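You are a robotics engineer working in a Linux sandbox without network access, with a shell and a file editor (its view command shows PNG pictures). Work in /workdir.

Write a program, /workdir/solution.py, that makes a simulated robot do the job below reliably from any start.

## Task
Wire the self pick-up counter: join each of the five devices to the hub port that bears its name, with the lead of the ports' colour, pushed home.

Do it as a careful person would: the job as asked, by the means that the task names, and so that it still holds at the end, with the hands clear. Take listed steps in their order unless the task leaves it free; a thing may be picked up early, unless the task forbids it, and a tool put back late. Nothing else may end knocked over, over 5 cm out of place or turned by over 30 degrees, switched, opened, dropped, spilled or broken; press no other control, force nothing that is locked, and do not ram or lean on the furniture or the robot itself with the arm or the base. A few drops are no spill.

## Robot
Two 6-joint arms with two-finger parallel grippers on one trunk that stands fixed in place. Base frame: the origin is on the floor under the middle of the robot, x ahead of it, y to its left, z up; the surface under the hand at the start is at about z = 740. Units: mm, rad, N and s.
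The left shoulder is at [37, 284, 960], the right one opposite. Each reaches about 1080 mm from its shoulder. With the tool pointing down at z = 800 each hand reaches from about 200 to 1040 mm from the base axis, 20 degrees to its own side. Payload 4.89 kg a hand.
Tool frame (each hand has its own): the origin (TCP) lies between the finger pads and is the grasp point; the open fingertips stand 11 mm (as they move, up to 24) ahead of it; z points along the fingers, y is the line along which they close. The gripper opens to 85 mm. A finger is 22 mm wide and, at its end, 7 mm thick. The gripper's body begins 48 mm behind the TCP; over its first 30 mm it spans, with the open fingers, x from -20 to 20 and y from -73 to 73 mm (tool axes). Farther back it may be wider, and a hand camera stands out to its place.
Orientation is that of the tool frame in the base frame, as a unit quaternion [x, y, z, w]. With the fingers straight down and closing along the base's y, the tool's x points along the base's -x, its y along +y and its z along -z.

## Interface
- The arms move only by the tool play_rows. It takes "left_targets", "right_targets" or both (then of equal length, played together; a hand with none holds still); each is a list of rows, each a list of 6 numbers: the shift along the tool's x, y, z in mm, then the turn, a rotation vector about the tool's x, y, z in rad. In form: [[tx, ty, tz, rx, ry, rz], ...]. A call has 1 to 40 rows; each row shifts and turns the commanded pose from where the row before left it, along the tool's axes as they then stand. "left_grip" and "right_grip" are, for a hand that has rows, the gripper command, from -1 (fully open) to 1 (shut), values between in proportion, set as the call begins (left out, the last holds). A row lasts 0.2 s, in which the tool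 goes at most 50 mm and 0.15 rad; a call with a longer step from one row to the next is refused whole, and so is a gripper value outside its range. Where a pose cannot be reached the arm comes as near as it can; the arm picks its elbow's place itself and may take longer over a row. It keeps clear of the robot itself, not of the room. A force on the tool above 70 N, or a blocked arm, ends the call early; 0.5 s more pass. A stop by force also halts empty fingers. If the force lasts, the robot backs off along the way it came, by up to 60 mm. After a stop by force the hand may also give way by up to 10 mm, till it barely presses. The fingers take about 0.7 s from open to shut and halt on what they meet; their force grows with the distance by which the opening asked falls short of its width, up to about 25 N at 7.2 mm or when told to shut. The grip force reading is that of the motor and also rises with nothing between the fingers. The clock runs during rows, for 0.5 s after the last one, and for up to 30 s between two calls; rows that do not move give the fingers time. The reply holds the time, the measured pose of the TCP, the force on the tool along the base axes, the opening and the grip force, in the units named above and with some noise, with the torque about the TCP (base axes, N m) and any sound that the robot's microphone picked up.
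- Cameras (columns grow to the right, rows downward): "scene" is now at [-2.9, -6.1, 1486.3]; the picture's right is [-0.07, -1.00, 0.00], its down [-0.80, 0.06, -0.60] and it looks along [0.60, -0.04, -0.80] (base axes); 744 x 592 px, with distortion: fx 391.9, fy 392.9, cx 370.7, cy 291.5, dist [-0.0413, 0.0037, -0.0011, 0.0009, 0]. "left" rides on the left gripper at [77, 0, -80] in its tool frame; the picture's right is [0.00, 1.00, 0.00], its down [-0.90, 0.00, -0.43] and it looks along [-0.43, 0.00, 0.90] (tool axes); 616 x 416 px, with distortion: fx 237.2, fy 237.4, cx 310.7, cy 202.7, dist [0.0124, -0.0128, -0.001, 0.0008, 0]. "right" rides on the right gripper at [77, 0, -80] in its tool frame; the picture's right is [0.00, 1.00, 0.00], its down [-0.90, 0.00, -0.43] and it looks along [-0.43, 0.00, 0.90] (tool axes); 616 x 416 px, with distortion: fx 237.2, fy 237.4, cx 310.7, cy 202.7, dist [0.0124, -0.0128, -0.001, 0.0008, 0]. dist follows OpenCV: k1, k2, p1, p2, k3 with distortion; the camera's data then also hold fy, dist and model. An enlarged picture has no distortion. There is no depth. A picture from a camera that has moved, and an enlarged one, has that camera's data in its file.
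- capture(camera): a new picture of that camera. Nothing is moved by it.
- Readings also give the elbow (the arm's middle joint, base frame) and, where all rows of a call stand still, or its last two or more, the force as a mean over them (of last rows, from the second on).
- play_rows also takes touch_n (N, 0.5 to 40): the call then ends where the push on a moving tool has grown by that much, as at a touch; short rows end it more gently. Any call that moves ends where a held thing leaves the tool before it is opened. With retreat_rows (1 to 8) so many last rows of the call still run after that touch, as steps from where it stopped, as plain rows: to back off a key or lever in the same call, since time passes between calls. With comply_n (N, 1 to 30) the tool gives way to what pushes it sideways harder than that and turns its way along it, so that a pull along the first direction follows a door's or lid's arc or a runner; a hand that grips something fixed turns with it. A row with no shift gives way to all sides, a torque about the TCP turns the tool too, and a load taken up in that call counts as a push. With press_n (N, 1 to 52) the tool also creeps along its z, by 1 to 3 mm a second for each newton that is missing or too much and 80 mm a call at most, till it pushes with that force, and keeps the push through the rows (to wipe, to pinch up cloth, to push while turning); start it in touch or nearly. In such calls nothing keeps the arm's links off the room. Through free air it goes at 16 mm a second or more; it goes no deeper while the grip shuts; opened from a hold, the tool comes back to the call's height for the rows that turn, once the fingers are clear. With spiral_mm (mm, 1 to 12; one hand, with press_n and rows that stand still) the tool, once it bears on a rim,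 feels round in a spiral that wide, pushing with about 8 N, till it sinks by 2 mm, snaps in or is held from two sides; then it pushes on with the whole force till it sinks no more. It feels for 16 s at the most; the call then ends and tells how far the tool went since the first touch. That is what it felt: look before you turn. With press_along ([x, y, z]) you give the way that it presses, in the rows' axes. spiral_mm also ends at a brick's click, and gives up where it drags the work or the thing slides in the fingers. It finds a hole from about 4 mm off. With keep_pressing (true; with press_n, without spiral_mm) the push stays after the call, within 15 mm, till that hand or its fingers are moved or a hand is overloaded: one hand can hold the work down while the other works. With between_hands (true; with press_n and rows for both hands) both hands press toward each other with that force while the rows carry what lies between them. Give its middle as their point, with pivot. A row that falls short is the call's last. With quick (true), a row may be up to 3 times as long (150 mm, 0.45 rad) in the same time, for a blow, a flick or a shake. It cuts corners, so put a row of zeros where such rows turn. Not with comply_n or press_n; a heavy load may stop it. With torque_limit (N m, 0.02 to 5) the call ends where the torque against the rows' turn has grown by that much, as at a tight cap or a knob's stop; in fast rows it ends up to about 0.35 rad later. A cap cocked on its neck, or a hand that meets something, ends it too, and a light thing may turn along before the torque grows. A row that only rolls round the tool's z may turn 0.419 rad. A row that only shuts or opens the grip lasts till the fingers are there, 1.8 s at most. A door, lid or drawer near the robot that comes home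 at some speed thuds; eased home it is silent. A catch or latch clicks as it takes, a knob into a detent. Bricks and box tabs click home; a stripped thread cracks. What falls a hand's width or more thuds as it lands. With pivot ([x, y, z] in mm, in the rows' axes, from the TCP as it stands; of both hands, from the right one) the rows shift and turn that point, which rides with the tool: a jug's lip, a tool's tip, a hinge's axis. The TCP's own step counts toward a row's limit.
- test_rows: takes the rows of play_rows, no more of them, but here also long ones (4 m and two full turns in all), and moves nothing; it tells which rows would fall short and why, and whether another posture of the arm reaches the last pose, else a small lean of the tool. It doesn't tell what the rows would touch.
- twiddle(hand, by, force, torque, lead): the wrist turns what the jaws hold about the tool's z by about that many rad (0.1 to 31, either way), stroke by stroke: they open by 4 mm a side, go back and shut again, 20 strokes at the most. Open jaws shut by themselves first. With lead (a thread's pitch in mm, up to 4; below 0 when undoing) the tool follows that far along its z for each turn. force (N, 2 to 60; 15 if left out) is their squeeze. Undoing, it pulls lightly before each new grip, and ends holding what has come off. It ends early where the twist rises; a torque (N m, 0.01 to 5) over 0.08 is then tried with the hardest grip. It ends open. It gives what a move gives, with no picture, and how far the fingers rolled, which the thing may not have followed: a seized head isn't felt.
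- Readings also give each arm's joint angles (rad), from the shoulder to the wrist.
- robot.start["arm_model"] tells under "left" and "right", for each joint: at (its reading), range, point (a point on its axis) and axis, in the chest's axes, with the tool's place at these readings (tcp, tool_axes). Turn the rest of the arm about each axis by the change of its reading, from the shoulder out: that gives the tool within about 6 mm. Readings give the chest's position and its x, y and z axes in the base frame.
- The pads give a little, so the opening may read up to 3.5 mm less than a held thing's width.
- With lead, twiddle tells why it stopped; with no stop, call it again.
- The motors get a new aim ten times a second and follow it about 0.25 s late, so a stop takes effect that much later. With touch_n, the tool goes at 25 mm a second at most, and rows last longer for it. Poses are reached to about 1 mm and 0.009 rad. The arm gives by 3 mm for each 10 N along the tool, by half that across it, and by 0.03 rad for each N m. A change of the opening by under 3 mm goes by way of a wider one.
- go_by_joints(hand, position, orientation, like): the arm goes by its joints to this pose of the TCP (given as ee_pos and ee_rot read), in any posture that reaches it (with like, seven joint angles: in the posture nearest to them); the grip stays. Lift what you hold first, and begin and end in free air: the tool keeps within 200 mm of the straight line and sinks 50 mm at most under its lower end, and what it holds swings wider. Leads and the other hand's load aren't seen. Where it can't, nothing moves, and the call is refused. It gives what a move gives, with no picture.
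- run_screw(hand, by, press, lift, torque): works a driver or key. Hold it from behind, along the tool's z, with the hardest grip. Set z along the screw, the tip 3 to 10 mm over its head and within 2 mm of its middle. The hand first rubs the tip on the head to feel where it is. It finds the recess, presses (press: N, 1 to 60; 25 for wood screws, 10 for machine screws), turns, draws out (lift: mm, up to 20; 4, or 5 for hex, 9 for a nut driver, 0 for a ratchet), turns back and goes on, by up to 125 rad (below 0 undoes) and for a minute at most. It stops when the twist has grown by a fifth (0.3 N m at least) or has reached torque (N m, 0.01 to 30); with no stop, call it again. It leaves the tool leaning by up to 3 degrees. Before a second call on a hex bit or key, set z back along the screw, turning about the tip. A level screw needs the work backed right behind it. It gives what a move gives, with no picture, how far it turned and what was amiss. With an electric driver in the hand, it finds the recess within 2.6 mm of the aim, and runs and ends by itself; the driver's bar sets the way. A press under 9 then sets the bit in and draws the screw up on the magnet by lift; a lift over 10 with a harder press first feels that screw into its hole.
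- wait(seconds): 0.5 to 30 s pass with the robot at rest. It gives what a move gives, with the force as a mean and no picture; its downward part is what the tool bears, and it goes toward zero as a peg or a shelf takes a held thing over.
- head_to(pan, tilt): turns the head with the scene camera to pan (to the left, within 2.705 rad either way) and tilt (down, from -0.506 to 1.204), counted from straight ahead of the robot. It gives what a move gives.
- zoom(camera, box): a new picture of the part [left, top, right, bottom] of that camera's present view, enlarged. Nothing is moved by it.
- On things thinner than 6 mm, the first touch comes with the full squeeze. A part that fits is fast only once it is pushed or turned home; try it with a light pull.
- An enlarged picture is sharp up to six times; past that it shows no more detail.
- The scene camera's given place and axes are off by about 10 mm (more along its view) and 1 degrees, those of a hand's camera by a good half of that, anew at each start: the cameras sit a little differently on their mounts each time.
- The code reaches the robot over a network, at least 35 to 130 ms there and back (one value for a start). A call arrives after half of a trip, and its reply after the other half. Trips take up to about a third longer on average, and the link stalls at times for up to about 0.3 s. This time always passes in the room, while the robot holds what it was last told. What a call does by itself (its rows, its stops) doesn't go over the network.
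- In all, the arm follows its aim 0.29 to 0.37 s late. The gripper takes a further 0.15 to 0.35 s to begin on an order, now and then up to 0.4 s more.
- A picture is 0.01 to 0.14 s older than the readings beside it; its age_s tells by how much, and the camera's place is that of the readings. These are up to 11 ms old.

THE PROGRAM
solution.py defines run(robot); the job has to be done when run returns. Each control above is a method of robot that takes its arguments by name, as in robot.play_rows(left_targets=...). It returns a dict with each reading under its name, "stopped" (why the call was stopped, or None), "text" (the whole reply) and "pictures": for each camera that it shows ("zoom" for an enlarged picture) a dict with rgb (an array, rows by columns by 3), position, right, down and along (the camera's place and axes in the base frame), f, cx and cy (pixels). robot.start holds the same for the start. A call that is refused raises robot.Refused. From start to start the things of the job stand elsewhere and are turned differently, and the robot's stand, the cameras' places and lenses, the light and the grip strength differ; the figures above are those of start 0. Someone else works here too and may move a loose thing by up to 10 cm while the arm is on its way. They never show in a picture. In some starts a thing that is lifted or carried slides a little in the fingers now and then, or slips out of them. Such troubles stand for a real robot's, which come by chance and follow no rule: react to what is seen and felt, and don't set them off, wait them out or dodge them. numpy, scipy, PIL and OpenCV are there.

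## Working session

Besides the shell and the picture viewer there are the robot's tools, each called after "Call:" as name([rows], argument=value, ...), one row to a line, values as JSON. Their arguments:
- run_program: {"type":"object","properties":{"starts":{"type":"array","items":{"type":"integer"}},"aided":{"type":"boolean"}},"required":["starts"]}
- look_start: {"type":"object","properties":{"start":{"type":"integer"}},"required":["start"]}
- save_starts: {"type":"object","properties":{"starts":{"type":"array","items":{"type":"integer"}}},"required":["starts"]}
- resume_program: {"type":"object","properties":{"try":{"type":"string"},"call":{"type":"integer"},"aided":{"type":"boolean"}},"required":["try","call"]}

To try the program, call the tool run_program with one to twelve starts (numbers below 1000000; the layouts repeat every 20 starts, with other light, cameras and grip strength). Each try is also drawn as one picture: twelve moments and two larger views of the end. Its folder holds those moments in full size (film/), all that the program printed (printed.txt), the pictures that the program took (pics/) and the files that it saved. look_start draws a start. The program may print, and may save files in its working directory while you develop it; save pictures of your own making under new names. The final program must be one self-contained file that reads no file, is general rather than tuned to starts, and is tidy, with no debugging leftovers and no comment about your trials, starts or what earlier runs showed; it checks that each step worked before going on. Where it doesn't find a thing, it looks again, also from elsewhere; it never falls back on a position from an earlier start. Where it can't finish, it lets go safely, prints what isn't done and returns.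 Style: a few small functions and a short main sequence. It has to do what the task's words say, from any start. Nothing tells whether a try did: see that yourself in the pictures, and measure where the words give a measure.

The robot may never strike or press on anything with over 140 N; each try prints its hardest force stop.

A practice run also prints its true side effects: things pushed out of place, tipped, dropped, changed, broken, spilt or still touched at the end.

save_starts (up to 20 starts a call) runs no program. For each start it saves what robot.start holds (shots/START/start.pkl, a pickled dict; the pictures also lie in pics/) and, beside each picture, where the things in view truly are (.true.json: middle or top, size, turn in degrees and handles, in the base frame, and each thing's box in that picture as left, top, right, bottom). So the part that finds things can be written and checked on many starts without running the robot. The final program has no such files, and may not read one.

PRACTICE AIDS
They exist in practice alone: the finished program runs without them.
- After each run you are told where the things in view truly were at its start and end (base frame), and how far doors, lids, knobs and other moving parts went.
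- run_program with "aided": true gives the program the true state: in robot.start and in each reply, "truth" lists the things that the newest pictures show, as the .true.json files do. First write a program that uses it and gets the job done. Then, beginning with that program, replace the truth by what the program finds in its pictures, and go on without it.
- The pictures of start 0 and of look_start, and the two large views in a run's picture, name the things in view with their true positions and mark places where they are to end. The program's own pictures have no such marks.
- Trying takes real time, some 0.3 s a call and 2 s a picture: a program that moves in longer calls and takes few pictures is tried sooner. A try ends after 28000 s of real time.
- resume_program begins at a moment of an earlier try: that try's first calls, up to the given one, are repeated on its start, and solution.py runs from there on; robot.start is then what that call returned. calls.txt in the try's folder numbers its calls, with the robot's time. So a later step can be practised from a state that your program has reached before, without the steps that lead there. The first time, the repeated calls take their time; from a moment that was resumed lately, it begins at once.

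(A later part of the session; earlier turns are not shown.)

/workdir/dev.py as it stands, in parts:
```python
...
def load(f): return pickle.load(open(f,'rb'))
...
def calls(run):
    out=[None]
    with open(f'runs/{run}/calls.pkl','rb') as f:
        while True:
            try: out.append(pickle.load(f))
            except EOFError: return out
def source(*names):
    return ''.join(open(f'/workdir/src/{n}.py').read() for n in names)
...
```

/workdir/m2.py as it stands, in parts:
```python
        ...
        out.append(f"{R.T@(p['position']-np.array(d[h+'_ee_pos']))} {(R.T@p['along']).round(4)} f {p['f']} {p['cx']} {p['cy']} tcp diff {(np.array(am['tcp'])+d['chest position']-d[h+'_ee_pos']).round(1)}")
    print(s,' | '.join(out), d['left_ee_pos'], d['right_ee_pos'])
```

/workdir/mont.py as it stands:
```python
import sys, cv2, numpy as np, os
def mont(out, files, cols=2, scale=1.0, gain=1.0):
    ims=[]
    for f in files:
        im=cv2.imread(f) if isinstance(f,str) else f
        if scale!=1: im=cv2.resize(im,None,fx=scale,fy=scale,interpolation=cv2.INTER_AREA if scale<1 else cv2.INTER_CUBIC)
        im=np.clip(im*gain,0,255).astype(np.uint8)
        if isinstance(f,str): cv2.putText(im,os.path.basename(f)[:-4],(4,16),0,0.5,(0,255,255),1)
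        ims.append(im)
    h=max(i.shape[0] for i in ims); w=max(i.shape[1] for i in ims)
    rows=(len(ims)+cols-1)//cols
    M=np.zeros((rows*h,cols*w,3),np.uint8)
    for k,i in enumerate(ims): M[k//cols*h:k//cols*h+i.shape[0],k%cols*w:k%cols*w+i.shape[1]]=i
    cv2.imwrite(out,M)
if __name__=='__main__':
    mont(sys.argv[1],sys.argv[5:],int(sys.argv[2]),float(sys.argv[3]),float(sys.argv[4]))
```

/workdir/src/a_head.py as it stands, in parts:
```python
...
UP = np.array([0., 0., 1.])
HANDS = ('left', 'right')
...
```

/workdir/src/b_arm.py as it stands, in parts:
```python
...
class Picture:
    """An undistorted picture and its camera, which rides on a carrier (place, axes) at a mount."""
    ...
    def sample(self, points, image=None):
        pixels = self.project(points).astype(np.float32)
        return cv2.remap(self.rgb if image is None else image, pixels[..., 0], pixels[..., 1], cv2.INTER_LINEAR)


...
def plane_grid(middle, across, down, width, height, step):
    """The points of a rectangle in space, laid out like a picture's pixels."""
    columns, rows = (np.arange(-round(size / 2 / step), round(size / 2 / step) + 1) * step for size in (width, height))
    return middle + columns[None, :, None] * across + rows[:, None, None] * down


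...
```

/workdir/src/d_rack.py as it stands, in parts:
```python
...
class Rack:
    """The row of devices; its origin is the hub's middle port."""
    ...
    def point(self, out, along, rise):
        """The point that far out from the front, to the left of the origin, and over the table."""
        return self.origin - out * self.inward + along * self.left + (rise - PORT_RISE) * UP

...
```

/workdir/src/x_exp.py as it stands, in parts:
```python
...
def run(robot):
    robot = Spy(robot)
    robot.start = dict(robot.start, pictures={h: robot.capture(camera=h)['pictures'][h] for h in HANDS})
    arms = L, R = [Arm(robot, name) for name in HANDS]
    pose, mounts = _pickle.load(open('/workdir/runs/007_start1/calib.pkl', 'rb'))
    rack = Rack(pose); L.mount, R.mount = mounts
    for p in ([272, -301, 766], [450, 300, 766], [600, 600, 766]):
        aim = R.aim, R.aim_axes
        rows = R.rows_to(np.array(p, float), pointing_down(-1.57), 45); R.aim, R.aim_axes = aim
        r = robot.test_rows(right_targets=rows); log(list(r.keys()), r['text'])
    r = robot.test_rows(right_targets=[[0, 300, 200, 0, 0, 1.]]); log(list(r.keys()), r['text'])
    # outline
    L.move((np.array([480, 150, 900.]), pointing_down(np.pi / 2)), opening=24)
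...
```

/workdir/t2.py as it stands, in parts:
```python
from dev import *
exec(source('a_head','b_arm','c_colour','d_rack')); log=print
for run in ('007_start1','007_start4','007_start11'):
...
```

View /workdir/tmp/a.png

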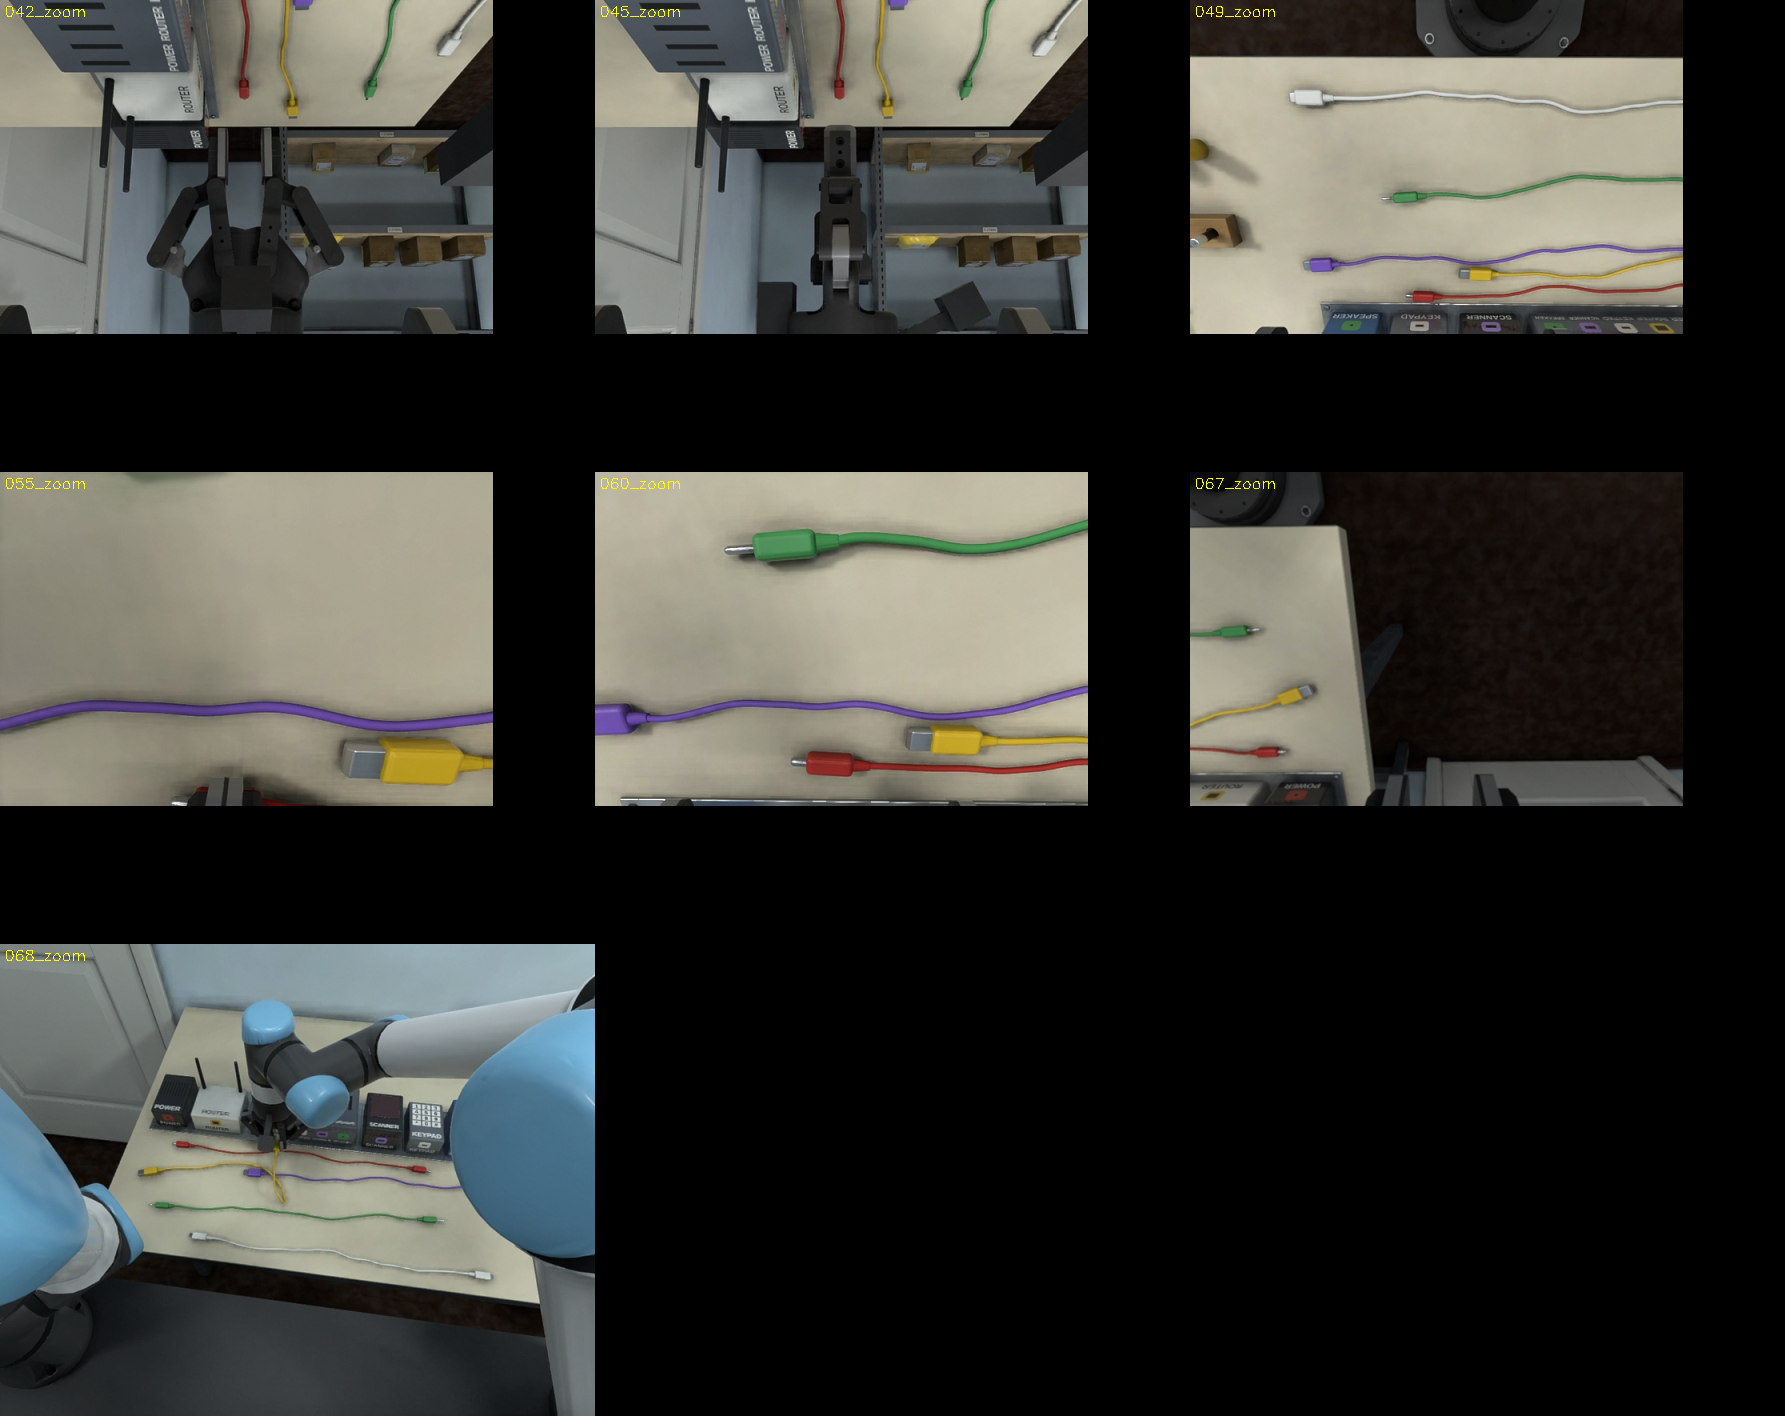

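```bash
cd /workdir; cat > t3.py <<'EOF'
from dev import *
exec(source('a_head','b_arm','c_colour','d_rack')); log=print
def pic(C,i,mounts):
    h=C[i][1]['camera']; k=i-1
    while h+'_ee_pos' not in C[k][2]: k-=1
    r=C[k][2]
    return Picture(C[i][2]['pictures']['zoom'],(np.array(r[h+'_ee_pos']),Rotation.from_quat(r[h+'_ee_rot']).as_matrix()),mounts[HANDS.index(h)]),r
def gridded(im,step,every=10,gain=2):
    im=np.clip(im*gain,0,255).astype(np.uint8)[...,::-1].copy(); h,w=im.shape[:2]; o=im.copy()
    n=int(every/step)
    for k in range(-40,40):
        c=(0,0,255) if k==0 else ((0,255,255) if k%5==0 else (0,160,0))
        cv2.line(o,(w//2+k*n,0),(w//2+k*n,h),c,1); cv2.line(o,(0,h//2+k*n),(w,h//2+k*n),c,1)
    return cv2.addWeighted(im,.6,o,.4,0)
if __name__=='__main__':
    C=calls('008_start1'); pose,mounts=load('runs/007_start1/calib.pkl'); rack=Rack(pose)
    Z=[i for i in range(1,len(C)) if C[i][0]=='zoom']
    ims=[]
    for i in Z[:2]:
        p,r=pic(C,i,mounts); tcp=np.array(r['left_ee_pos'])
        ims.append(gridded(p.sample(plane_grid(tcp+[0,0,50-23.7],np.array([1,0,0]),-UP,220,180,1/3)),1/3,gain=3))
    mont('tmp/a.png',ims,2)
    C=calls('007_start1'); ims=[]
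    for i in (5,11,16,18):
        while C[i][0]!='zoom': i+=1
        p,r=pic(C,i,mounts); s={5:250,11:0,16:-300,18:-150}.get(i,0)
        ims.append(gridded(p.sample(plane_grid(rack.point(0,s,50),-rack.left,-UP,300,110,.5)),.5,gain=1.4))
    C=calls('008_start1')
    for i,s in ((Z[2],-350),(Z[5],350)):
        p,r=pic(C,i,mounts)
        ims.append(gridded(p.sample(plane_grid(rack.point(200,s,0),-rack.left,-rack.inward,600,440,1)),1,50,gain=1.2))
    mont('tmp/b.png',[np.vstack(ims[:2]),np.vstack(ims[2:4])]+ims[4:],2)
EOF
python3 t3.py; python3 mont.py tmp/c.png 1 1 1 tmp/a.png tmp/b.png
```

```text
(no output)
```

View /workdir/tmp/c.png

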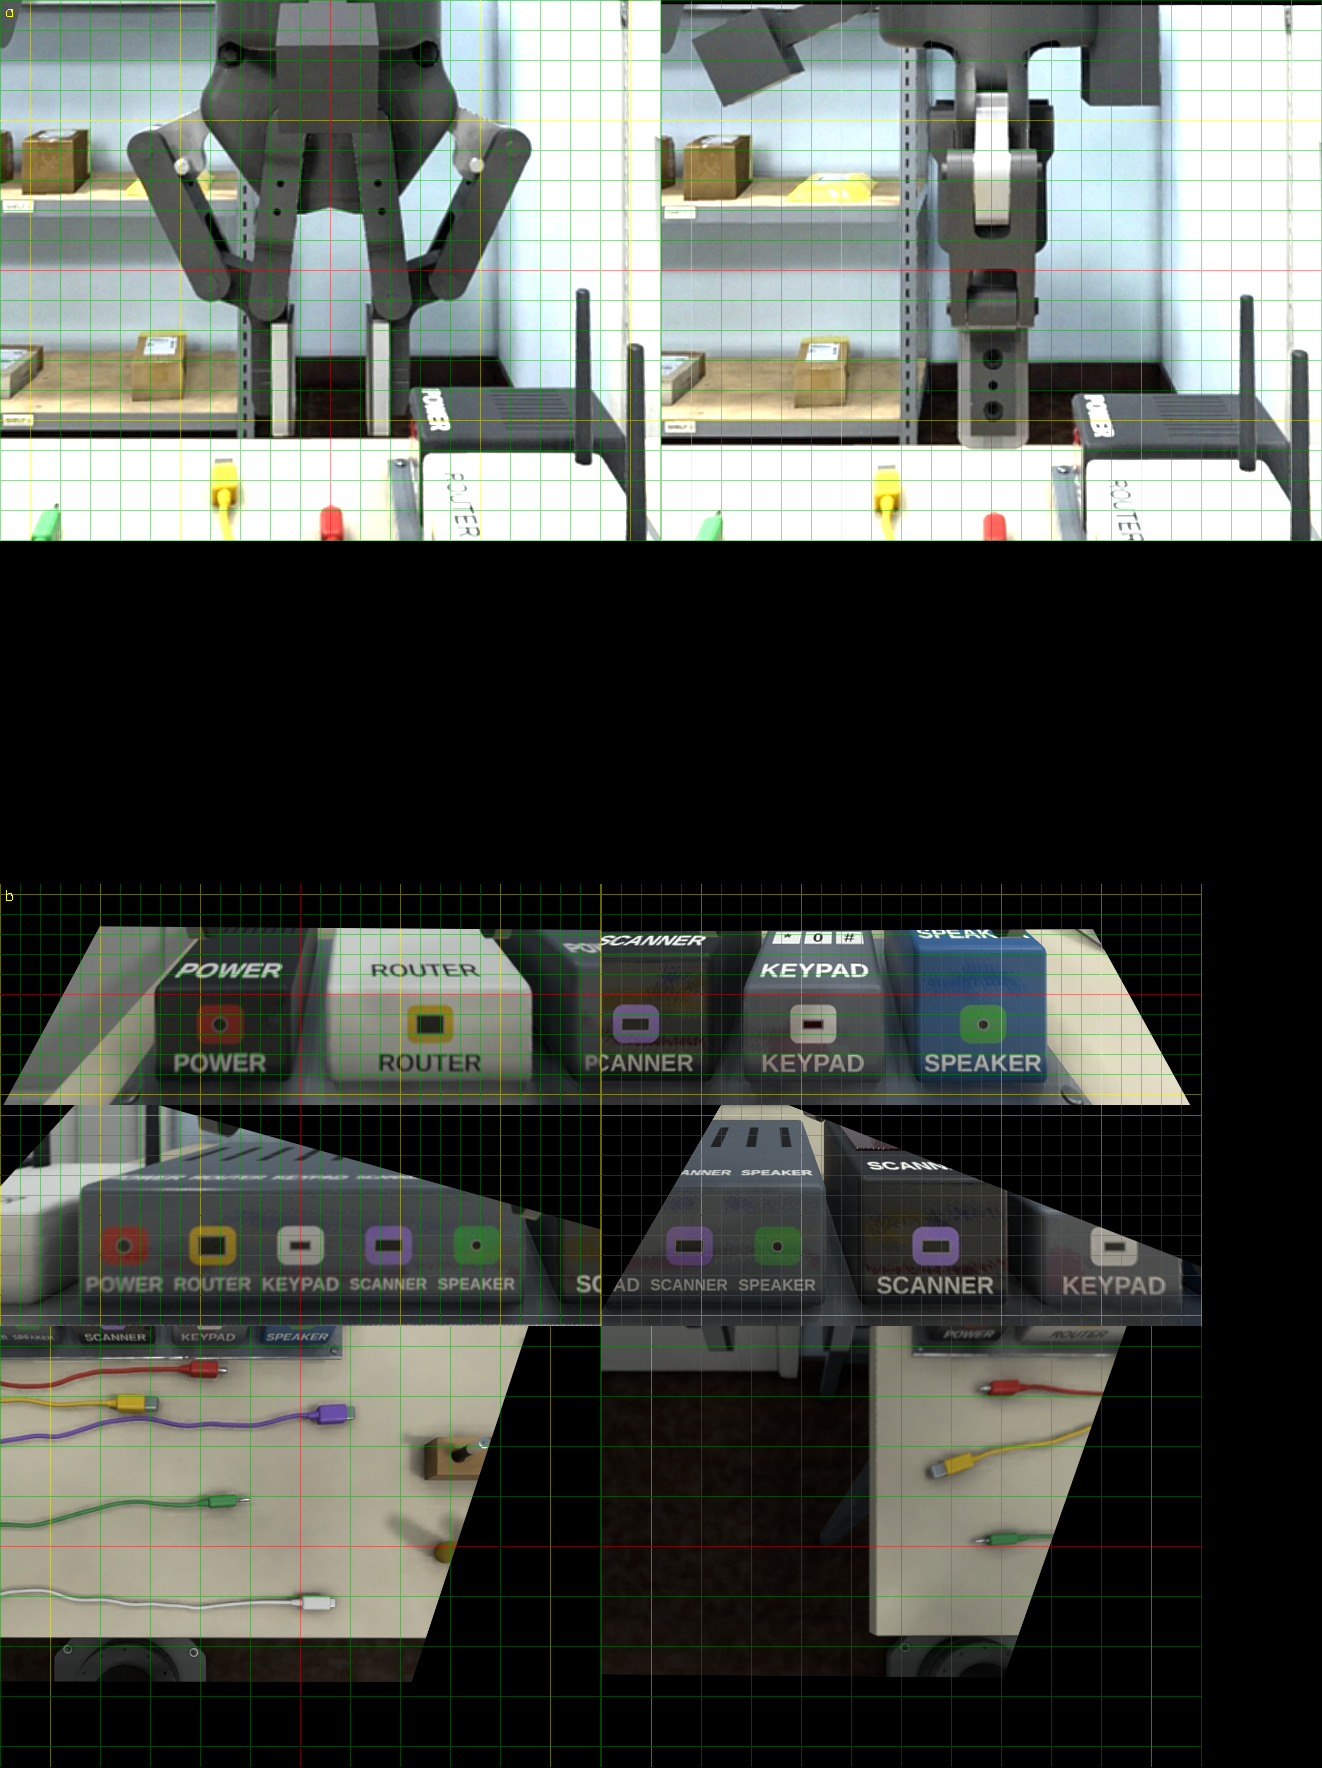

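```bash
cd /workdir && ls && cat build.sh && for f in src/a_head.py src/b_arm.py src/c_colour.py; do echo "=== $f"; cat $f; done
```

```text
ba1.py
base.py
build.sh
dev.py
e1.py
e2.py
e3.py
e4.py
m1.py
m2.py
m3.py
mont.py
pics
runs
shots
solution.py
src
start0
t1.py
t2.py
t3.py
tmp
#!/bin/bash
cd /workdir; for n in "$@"; do cat src/$n.py; done > solution.py
=== src/a_head.py
"""Wires the pick-up counter: each lead joins a device to the hub port of the same colour."""
from collections import namedtuple

import cv2
import numpy as np
from scipy.optimize import least_squares
from scipy.spatial.transform import Rotation

UP = np.array([0., 0., 1.])
HANDS = ('left', 'right')
STILL = [0.] * 6
TABLE_Z = 740.
FINGER_REACH = 23.7

# The rack: each port's colour and its place along the front, to the left of the hub's middle.
PORTS = [('red', 290.), ('yellow', 185.), ('red', 88.), ('yellow', 44.), ('white', 0.),
         ('purple', -44.), ('green', -88.), ('purple', -167.), ('white', -256.), ('green', -341.)]
PORT_RISE = 35.
PORT_PLATE = (23.1, 19.1)

# A plug is a boot, a block and a metal tip in a line.
Shape = namedtuple('Shape', 'width height tip')
PLUGS = {'red': Shape(12., 12., 10.), 'yellow': Shape(15., 13., 13.), 'white': Shape(14., 10., 6.),
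         'purple': Shape(17., 10., 9.), 'green': Shape(11., 11., 14.)}
BLOCK, BOOT = 28., 10.


def turn(axis, angle):
    return Rotation.from_rotvec(np.asarray(axis, float) * angle).as_matrix()


def heading(yaw):
    return np.array([np.cos(yaw), np.sin(yaw), 0.])


def pointing_down(yaw):
    """The tool's axes with the fingers down and the camera looking towards yaw."""
    return turn(UP, yaw) @ np.diag([-1., 1., -1.])


def rotvec(matrix):
    return Rotation.from_matrix(matrix).as_rotvec()


=== src/b_arm.py
# ---------------------------------------------------------------- arms and cameras

class Picture:
    """An undistorted picture and its camera, which rides on a carrier (place, axes) at a mount."""

    def __init__(self, data, carrier, mount):
        self.rgb = np.asarray(data['rgb'], np.float32)
        self.f, self.centre = data['f'], np.array([data['cx'], data['cy']])
        self.carrier = carrier
        self.set_mount(mount)

    def set_mount(self, mount):
        place, axes = self.carrier
        self.place, self.axes = place + axes @ mount[:3], axes @ turn(mount[3:], 1)

    def project(self, points):
        local = (np.asarray(points) - self.place) @ self.axes
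        return local[..., :2] / np.maximum(local[..., 2:], 1) * self.f + self.centre

    def shows(self, points):
        pixels = self.project(points)
        return ((pixels >= 0) & (pixels <= np.array(self.rgb.shape[1::-1]) - 1)).all(axis=-1)

    def sample(self, points, image=None):
        pixels = self.project(points).astype(np.float32)
        return cv2.remap(self.rgb if image is None else image, pixels[..., 0], pixels[..., 1], cv2.INTER_LINEAR)


def given_mount(data, place, axes):
    """The camera's pose as its picture gives it, as a shift and a turn in a carrier's axes."""
    camera_axes = np.column_stack([data['right'], data['down'], data['along']])
    return np.r_[(data['position'] - place) @ axes, rotvec(axes.T @ camera_axes)]


def plane_grid(middle, across, down, width, height, step):
    """The points of a rectangle in space, laid out like a picture's pixels."""
    columns, rows = (np.arange(-round(size / 2 / step), round(size / 2 / step) + 1) * step for size in (width, height))
    return middle + columns[None, :, None] * across + rows[:, None, None] * down


class Arm:
    """One arm with its gripper and camera, moved by poses in the base frame."""

    def __init__(self, robot, name):
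        self.robot, self.name = robot, name
        self.side = 1 if name == 'left' else -1
        self.reply = robot.start
        self.aim, self.aim_axes = self.place, self.axes
        self.mount = self.given_mount = given_mount(robot.start['pictures'][name], self.place, self.axes)

    def read(self, what):
        return np.array(self.reply[f'{self.name}_{what}'], float)

    @property
    def place(self):
        return self.read('ee_pos')

    @property
    def axes(self):
        return Rotation.from_quat(self.read('ee_rot')).as_matrix()

    def rows_to(self, place, axes, step):
        swing = rotvec(self.aim_axes.T @ axes)
        shift = place - self.aim
        count = int(max(1, np.ceil(np.linalg.norm(shift) / step), np.ceil(np.linalg.norm(swing) / .12)))
        rows = [np.r_[shift @ self.aim_axes @ turn(swing, i / count), swing] / count for i in range(count)]
        self.aim, self.aim_axes = place, axes
        return [row.tolist() for row in rows]

    def move(self, *stops, step=35., rest=0, opening=None, **options):
        """Goes through stops, each a place or a (place, axes); tells whether nothing stopped it."""
        rows = []
        for stop in stops:
            place, axes = stop if isinstance(stop, tuple) else (stop, self.aim_axes)
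            rows += self.rows_to(np.array(place, float), axes, step)
        rows += [STILL] * rest
        if opening is not None:
            options[f'{self.name}_grip'] = float(np.clip(1 - opening / 42.5, -1, 1))
        for first in range(0, len(rows), 40):
            self.reply = self.robot.play_rows(**{f'{self.name}_targets': rows[first:first + 40]}, **options)
            if self.reply['stopped']:
                self.aim, self.aim_axes = self.place, self.axes
                return False
        self.track()
        return True

    def track(self):
        """The joints move in small steps, so the commanded pose is kept as a mean of the readings."""
        if np.linalg.norm(self.read('force')) < 3:
            self.aim = self.aim + .35 * (self.place - self.aim)
            self.aim_axes = self.aim_axes @ turn(rotvec(self.aim_axes.T @ self.axes), .35)

    def grip(self, opening):
        self.move(rest=1, opening=opening)

    def look(self, box):
        data = self.robot.zoom(camera=self.name, box=list(box))['pictures']['zoom']
        return Picture(data, (self.place, self.axes), self.mount)

    def viewpoint(self, target, azimuth, elevation, distance, roll=0.):
        """The tool's pose at which the camera looks at target."""
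        along = np.cos(elevation) * heading(azimuth) - np.sin(elevation) * UP
        right = heading(azimuth + np.pi / 2)
        axes = np.column_stack([right, np.cross(along, right), along]) @ turn(UP, roll) @ turn(self.mount[3:], -1)
        return target - distance * along - axes @ self.mount[:3], axes


=== src/c_colour.py
# ---------------------------------------------------------------- colours

# Each colour against the table top, as log(red / green) and log(blue / green).
TINTS = {'red': (.89, .05), 'yellow': (.11, -.92), 'purple': (.23, .77), 'green': (-.59, -.35)}


def table_colour(picture, middle):
    points = plane_grid(np.r_[middle[:2], TABLE_Z], heading(0), heading(np.pi / 2), 240, 400, 4)
    return np.median(picture.sample(points)[picture.shows(points)], axis=0)


def likeness(rgb, table, colour):
    """How much each pixel has of a colour: about 1 for the pure colour, 0 for any other."""
    ratio = np.log((rgb + 4) / (table + 4))
    red, blue = ratio[..., 0] - ratio[..., 1], ratio[..., 2] - ratio[..., 1]
    a, b = np.array(TINTS[colour]) / np.dot(TINTS[colour], TINTS[colour])
    return np.clip(red * a + blue * b - 1.2 * np.abs(red * b - blue * a), 0, 1).astype(np.float32)
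```

```bash
cd /workdir && for f in src/d_rack.py src/x_aided.py src/z_dev.py dev.py t3.py; do echo "=== $f"; cat $f; done
```

```text
=== src/d_rack.py
# ---------------------------------------------------------------- the rack

class Rack:
    """The row of devices; its origin is the hub's middle port."""

    def __init__(self, pose):
        self.pose = np.array(pose, float)
        self.origin, self.yaw = self.pose[:3], self.pose[3]
        self.inward, self.left = heading(self.yaw), heading(self.yaw + np.pi / 2)
        self.table_z = self.origin[2] - PORT_RISE

    def point(self, out, along, rise):
        """The point that far out from the front, to the left of the origin, and over the table."""
        return self.origin - out * self.inward + along * self.left + (rise - PORT_RISE) * UP

    def port(self, index):
        return self.point(0, PORTS[index][1], PORT_RISE)

    def locate(self, point):
        """How far out from the front and how far to the left a point lies."""
        return (self.origin - point) @ self.inward, (point - self.origin) @ self.left


def spot_rack(picture):
    """Roughly finds the row of coloured ports in a wide picture, or returns None."""
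    step, middle = 2., np.array([600., 0., TABLE_Z + PORT_RISE])
    table = table_colour(picture, middle - [130, 0, 0])
    best = (0, None)
    for yaw in np.radians(np.arange(-15, 15.1, 1.5)):
        points = plane_grid(middle, heading(yaw + np.pi / 2), heading(yaw), 1400, 700, step)
        rgb = picture.sample(points)
        maps = {colour: cv2.blur(likeness(rgb, table, colour), (9, 7)) for colour in TINTS}
        score = np.mean([np.roll(np.minimum(cv2.dilate(maps[colour], np.ones((3, 5))), .25), -round(along / step), 1)
                         for colour, along in PORTS if colour in TINTS], axis=0)
        score = cv2.blur(score, (3, 3)) / .25
        if score.max() > best[0]:
            best = (score.max(), np.r_[points[np.unravel_index(score.argmax(), score.shape)], yaw])
    return Rack(best[1]) if best[0] > .62 else None


def port_by_colour(picture, rack, index):
    """The pixel at the middle of a port's plate, looked for widely by its colour."""
    points = plane_grid(rack.port(index), rack.left, UP, 76, 70, 1.)
    if PORTS[index][0] not in TINTS or picture.shows(points).mean() < .8:
        return None
    table = table_colour(picture, rack.point(100, PORTS[index][1], 0))
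    match = np.minimum(likeness(picture.sample(points), table, PORTS[index][0]), .35) / .35
    inner, outer = cv2.blur(match, (23, 19)), cv2.blur(match, (33, 29))
    score = cv2.GaussianBlur(2 * inner - outer, (0, 0), 1.5)
    return picture.project(points[np.unravel_index(score.argmax(), score.shape)]) if score.max() > .35 else None


def port_by_edges(picture, rack, index):
    """The pixel at the middle of a port's plate, measured closely by its four edges."""
    step, (width, height) = .2, PORT_PLATE
    points = plane_grid(rack.port(index), rack.left, UP, width + 9, height + 9, step)
    if not picture.shows(points).all():
        return None
    patch = cv2.GaussianBlur(picture.sample(points), (0, 0), 1.5)
    offsets = []
    for image, size, other in ((patch, width, height), (patch.transpose(1, 0, 2), height, width)):
        row, band = len(image) // 2, int((other / 2 - 5) / step)
        slope = np.linalg.norm(np.gradient(image[row - band:row + band + 1].mean(axis=0), axis=0), axis=1)
        places = (np.arange(len(slope)) - len(slope) // 2) * step
        shifts = np.arange(-3, 3.01, .05)
        low, high = (np.interp(shifts + sign * size / 2, places, slope) for sign in (-1, 1))
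        fit = np.sqrt(low * high)
        if fit.max() < 1.2 or abs(shifts[fit.argmax()]) > 2.8:
            return None
        weight = np.maximum(fit - .7 * fit.max(), 0) * (np.abs(shifts - shifts[fit.argmax()]) < 1)
        offsets.append(shifts @ weight / weight.sum())
    return picture.project(rack.port(index) + offsets[0] * rack.left + offsets[1] * UP)


def adjust(arms, views, rack, finder, tolerance):
    """Fits the rack's pose and both cameras' mounts to the ports seen; also returns the misfits."""
    seen = [(arm, picture, index, finder(picture, rack, index))
            for arm, picture in views for index in range(len(PORTS))]
    seen = [sight for sight in seen if sight[3] is not None]

    def apply(values):
        for number, arm in enumerate(arms):
            arm.mount = values[4 + 6 * number:10 + 6 * number]
        for arm, picture in views:
            picture.set_mount(arm.mount)
        return Rack(values[:4])

    def misfits(values):
        trial = apply(values)
        priors = [(arm.mount - arm.given_mount) / [30, 30, 30, .04, .04, .04] for arm in arms]
        priors.append([(trial.table_z - TABLE_Z) / 4])
        return np.concatenate([(picture.project(trial.port(index)) - pixel) / tolerance
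                               for _, picture, index, pixel in seen] + priors)

    fit = least_squares(misfits, np.concatenate([rack.pose] + [arm.mount for arm in arms]),
                        loss='soft_l1' if tolerance > 1 else 'cauchy', x_scale='jac')
    errors = np.hypot(*fit.fun[:2 * len(seen)].reshape(-1, 2).T) * tolerance
    return apply(fit.x), [(arm, index, error) for (arm, _, index, _), error in zip(seen, errors)]


def measure_rack(arms, rack):
    """Looks at the ports from several sides with each hand, which also calibrates the hands' cameras."""
    views = []
    for arm in arms:
        for along, azimuth, elevation, roll in ((250, .0, .75, .0), (140, .45, .6, -.25), (20, -.4, .65, .3),
                                                (0, .3, .5, .35), (100, -.1, .85, -.4)):
            target = rack.point(0, arm.side * along - 25, PORT_RISE - 12)
            arm.move(arm.viewpoint(target, rack.yaw + arm.side * azimuth, elevation, 215, arm.side * roll), rest=3)
            views.append((arm, arm.look((126, 10, 496, 260))))
        park(arm, rack)
    for finder, tolerance in ((port_by_colour, 3), (port_by_colour, 3), (port_by_edges, 1), (port_by_edges, .5)):
        rack, misfits = adjust(arms, views, rack, finder, tolerance)
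    good = min(sum(error < 1.5 for seer, _, error in misfits if seer is arm) for arm in arms)
    log('rack', rack.pose.round(4), [arm.mount.round(4) for arm in arms], 'good', good, len(misfits),
        np.percentile([m[2] for m in misfits], [50, 90, 100]).round(2))
    return rack if good >= 10 else None


def park(arm, rack, along=470):
    arm.move((rack.point(170, arm.side * along, 280), pointing_down(rack.yaw)), step=45)


=== src/x_aided.py
def truth_plugs(reply):
    out = []
    for t in reply['truth']:
        if t['name'].endswith(' plug'):
            colour = t['name'].split()[0]
            yaw = np.radians(t['yaw'] + 90); yaw = (yaw + np.pi) % (2 * np.pi) - np.pi
            out.append((colour, np.array(t['centre']) + heading(yaw) * (10 - PLUGS[colour].tip) / 2, yaw, t))
    return out


def run(robot):
    robot = Spy(robot)
    arms = [Arm(robot, name) for name in HANDS]
    for arm in arms:
        arm.move(np.array([480, arm.side * 470, 1050.]), step=45)
    scene = Picture(robot.zoom(camera='scene', box=[150, 110, 594, 463])['pictures']['zoom'], np.zeros(6))
    rack = spot_rack(scene)
    log('rough', rack.pose)
    rack = measure_rack(arms, rack)
    todo = list(range(10)); skip = []
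    while todo:
        plugs = {}
        for arm in arms:
            park(arm, rack, 240)
            arm.look((126, 10, 496, 260))
            for colour, c, yaw, t in truth_plugs(robot.last):
                if c[2] < 765: plugs[(colour, tuple(c))] = (colour, c, yaw, t)
        options = []
        for colour, c, yaw, t in plugs.values():
            ports = [i for i in todo if PORTS[i][0] == colour]
            if not ports: continue
            out, along = rack.locate(c)
            index = ports[0] if np.sin(yaw - rack.yaw) > 0 else ports[-1]
            if out < 58 and -400 < along < 350: continue
            if any(np.linalg.norm(c - s) < 5 for s in skip): continue
            started = len(ports) == 1
            pull = (rack.port(index) - c) @ heading(yaw)
            options.append((out - 1000 * started + .1 * pull, colour, c, yaw, index, t))
        if not options: break
        _, colour, c, yaw, index, t = min(options, key=lambda o: o[0])
        shape = PLUGS[colour]
        along = rack.locate(c)[1]
        arm, other = arms if along + PORTS[index][1] > -50 else arms[::-1]
        log('PLUG', colour, index, arm.name, t['centre'], t['yaw'], t['tilt'], t['size'], t['foot_top_z'])
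        park(other, rack)
        R = pointing_down(yaw)
        p = np.r_[c[:2], rack.table_z + FINGER_REACH + 2.5] - 1.5 * heading(yaw)
        arm.move((p + 70 * UP + 15 * heading(yaw), R), opening=85, rest=2)
        arm.look((208, 110, 413, 248))
        arm.move(p + 30 * UP, opening=shape.width + 10)
        arm.move(p, step=8)
        arm.look((234, 195, 388, 299))
        arm.grip(0)
        grasp = arm.place
        log('  grasp', grasp, arm.read('opening'), arm.read('force'))
        ahead = (c - grasp) @ heading(yaw); below = grasp[2] - rack.table_z - shape.height / 2
        arm.move(p + 70 * UP, step=15)
        R = pointing_down(rack.yaw)
        home = rack.port(index) + below * UP - (BLOCK / 2 + ahead) * rack.inward
        stand = home - (shape.tip + 12) * rack.inward
        arm.move((stand + 45 * UP, R), step=25)
        arm.move(stand, step=15, rest=1)
        arm.look((234, 205, 388, 309))
        log('  stand', (arm.place - stand).round(1), arm.read('opening'), arm.read('force'))
        arm.move(home - (shape.tip + 3) * rack.inward, step=4)
        log('  near', (arm.place - home).round(1))
        arm.move(home + 8 * rack.inward, step=1.2, touch_n=20)
        log('  push', (arm.place - home).round(1), arm.read('force'), arm.reply['stopped'] is not None, heard(arm.reply))
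        ok = abs((arm.place - home) @ rack.inward) < 2.5
        arm.look((234, 205, 388, 309))
        if not ok:
            arm.move(stand, step=5); arm.move(stand + 45 * UP); arm.move((p + 70 * UP, pointing_down(yaw))); arm.move(p + 5 * UP, step=10)
            skip.append(c)
        arm.grip(shape.width + 9)
        arm.move(arm.aim + 70 * UP - 5 * rack.inward, step=15)
        arm.move(arm.aim + 40 * UP, opening=85)
        if ok: todo.remove(index)
    log('left to do', todo)
    robot.zoom(camera='scene', box=[150, 110, 594, 463])
=== src/z_dev.py


import pickle as _pickle
_LOG = []
def log(*args):
    line = ' '.join(str(a) for a in args)
    with open('log.txt', 'a') as f: f.write('[%d] %s\n' % (len(_LOG), line))
def heard(reply):
    return [l for l in reply['text'].split('\n') if l.startswith('heard')]
class Spy:
    def __init__(self, robot):
        self._r = robot; self.start = robot.start; self.Refused = robot.Refused; self.last = robot.start
        np.set_printoptions(suppress=True, linewidth=200)
    def __getattr__(self, name):
        fn = getattr(self._r, name)
        def call(**kw):
            r = fn(**kw); self.last = r
            _LOG.append(name)
            with open('calls.pkl', 'ab') as f: _pickle.dump((name, kw, {k: v for k, v in r.items()}), f)
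            if heard(r) and heard(r) != ['heard: snap']: log('      ', name, heard(r))
            if r.get('stopped') and 'as was asked' not in r['stopped']: log('       STOP', r['stopped'])
            return r
        return call
=== dev.py
import numpy as np, cv2, pickle, glob, json
from scipy.spatial.transform import Rotation as Rot
from scipy.optimize import least_squares
from mont import mont
np.set_printoptions(suppress=True, precision=3, linewidth=160)
def load(f): return pickle.load(open(f,'rb'))
def camR(p): return np.column_stack([p['right'],p['down'],p['along']])
def proj(p,X,dm=None):
    C=Rot.from_matrix(camR(p)).as_matrix(); o=np.array(p['position']); f=p['f']
    if dm is not None:
        o=o+C@dm[:3]; C=C@Rot.from_rotvec(dm[3:6]).as_matrix()
        if len(dm)>6: f=f*(1+dm[6])
    Y=(np.asarray(X)-o)@C
    return Y[...,:2]/Y[...,2:]*f+[p['cx'],p['cy']]
def rect(p,o,u,v,w,h,s,dm=None):
    a=np.arange(-w/2,w/2+1e-6,s); b=np.arange(-h/2,h/2+1e-6,s)
    X=np.array(o)+a[None,:,None]*np.array(u)+b[:,None,None]*np.array(v)
    uv=proj(p,X,dm).astype(np.float32)
    return cv2.remap(np.ascontiguousarray(p['rgb']),uv[...,0],uv[...,1],cv2.INTER_CUBIC)
def calls(run):
    out=[None]
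    with open(f'runs/{run}/calls.pkl','rb') as f:
        while True:
            try: out.append(pickle.load(f))
            except EOFError: return out
def source(*names):
    return ''.join(open(f'/workdir/src/{n}.py').read() for n in names)
class Fake:
    def __init__(s,start): s.start=start
def start_of(run):
    n=int(run.split('start')[1]); 
    return load(f'shots/{n%20}/start.pkl')
=== t3.py
from dev import *
exec(source('a_head','b_arm','c_colour','d_rack')); log=print
def pic(C,i,mounts):
    h=C[i][1]['camera']; k=i-1
    while h+'_ee_pos' not in C[k][2]: k-=1
    r=C[k][2]
    return Picture(C[i][2]['pictures']['zoom'],(np.array(r[h+'_ee_pos']),Rotation.from_quat(r[h+'_ee_rot']).as_matrix()),mounts[HANDS.index(h)]),r
def gridded(im,step,every=10,gain=2):
    im=np.clip(im*gain,0,255).astype(np.uint8)[...,::-1].copy(); h,w=im.shape[:2]; o=im.copy()
    n=int(every/step)
    for k in range(-40,40):
        c=(0,0,255) if k==0 else ((0,255,255) if k%5==0 else (0,160,0))
        cv2.line(o,(w//2+k*n,0),(w//2+k*n,h),c,1); cv2.line(o,(0,h//2+k*n),(w,h//2+k*n),c,1)
    return cv2.addWeighted(im,.6,o,.4,0)
if __name__=='__main__':
    C=calls('008_start1'); pose,mounts=load('runs/007_start1/calib.pkl'); rack=Rack(pose)
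    Z=[i for i in range(1,len(C)) if C[i][0]=='zoom']
    ims=[]
    for i in Z[:2]:
        p,r=pic(C,i,mounts); tcp=np.array(r['left_ee_pos'])
        ims.append(gridded(p.sample(plane_grid(tcp+[0,0,50-23.7],np.array([1,0,0]),-UP,220,180,1/3)),1/3,gain=3))
    mont('tmp/a.png',ims,2)
    C=calls('007_start1'); ims=[]
    for i in (5,11,16,18):
        while C[i][0]!='zoom': i+=1
        p,r=pic(C,i,mounts); s={5:250,11:0,16:-300,18:-150}.get(i,0)
        ims.append(gridded(p.sample(plane_grid(rack.point(0,s,50),-rack.left,-UP,300,110,.5)),.5,gain=1.4))
    C=calls('008_start1')
    for i,s in ((Z[2],-350),(Z[5],350)):
        p,r=pic(C,i,mounts)
        ims.append(gridded(p.sample(plane_grid(rack.point(200,s,0),-rack.left,-rack.inward,600,440,1)),1,50,gain=1.2))
    mont('tmp/b.png',[np.vstack(ims[:2]),np.vstack(ims[2:4])]+ims[4:],2)
```

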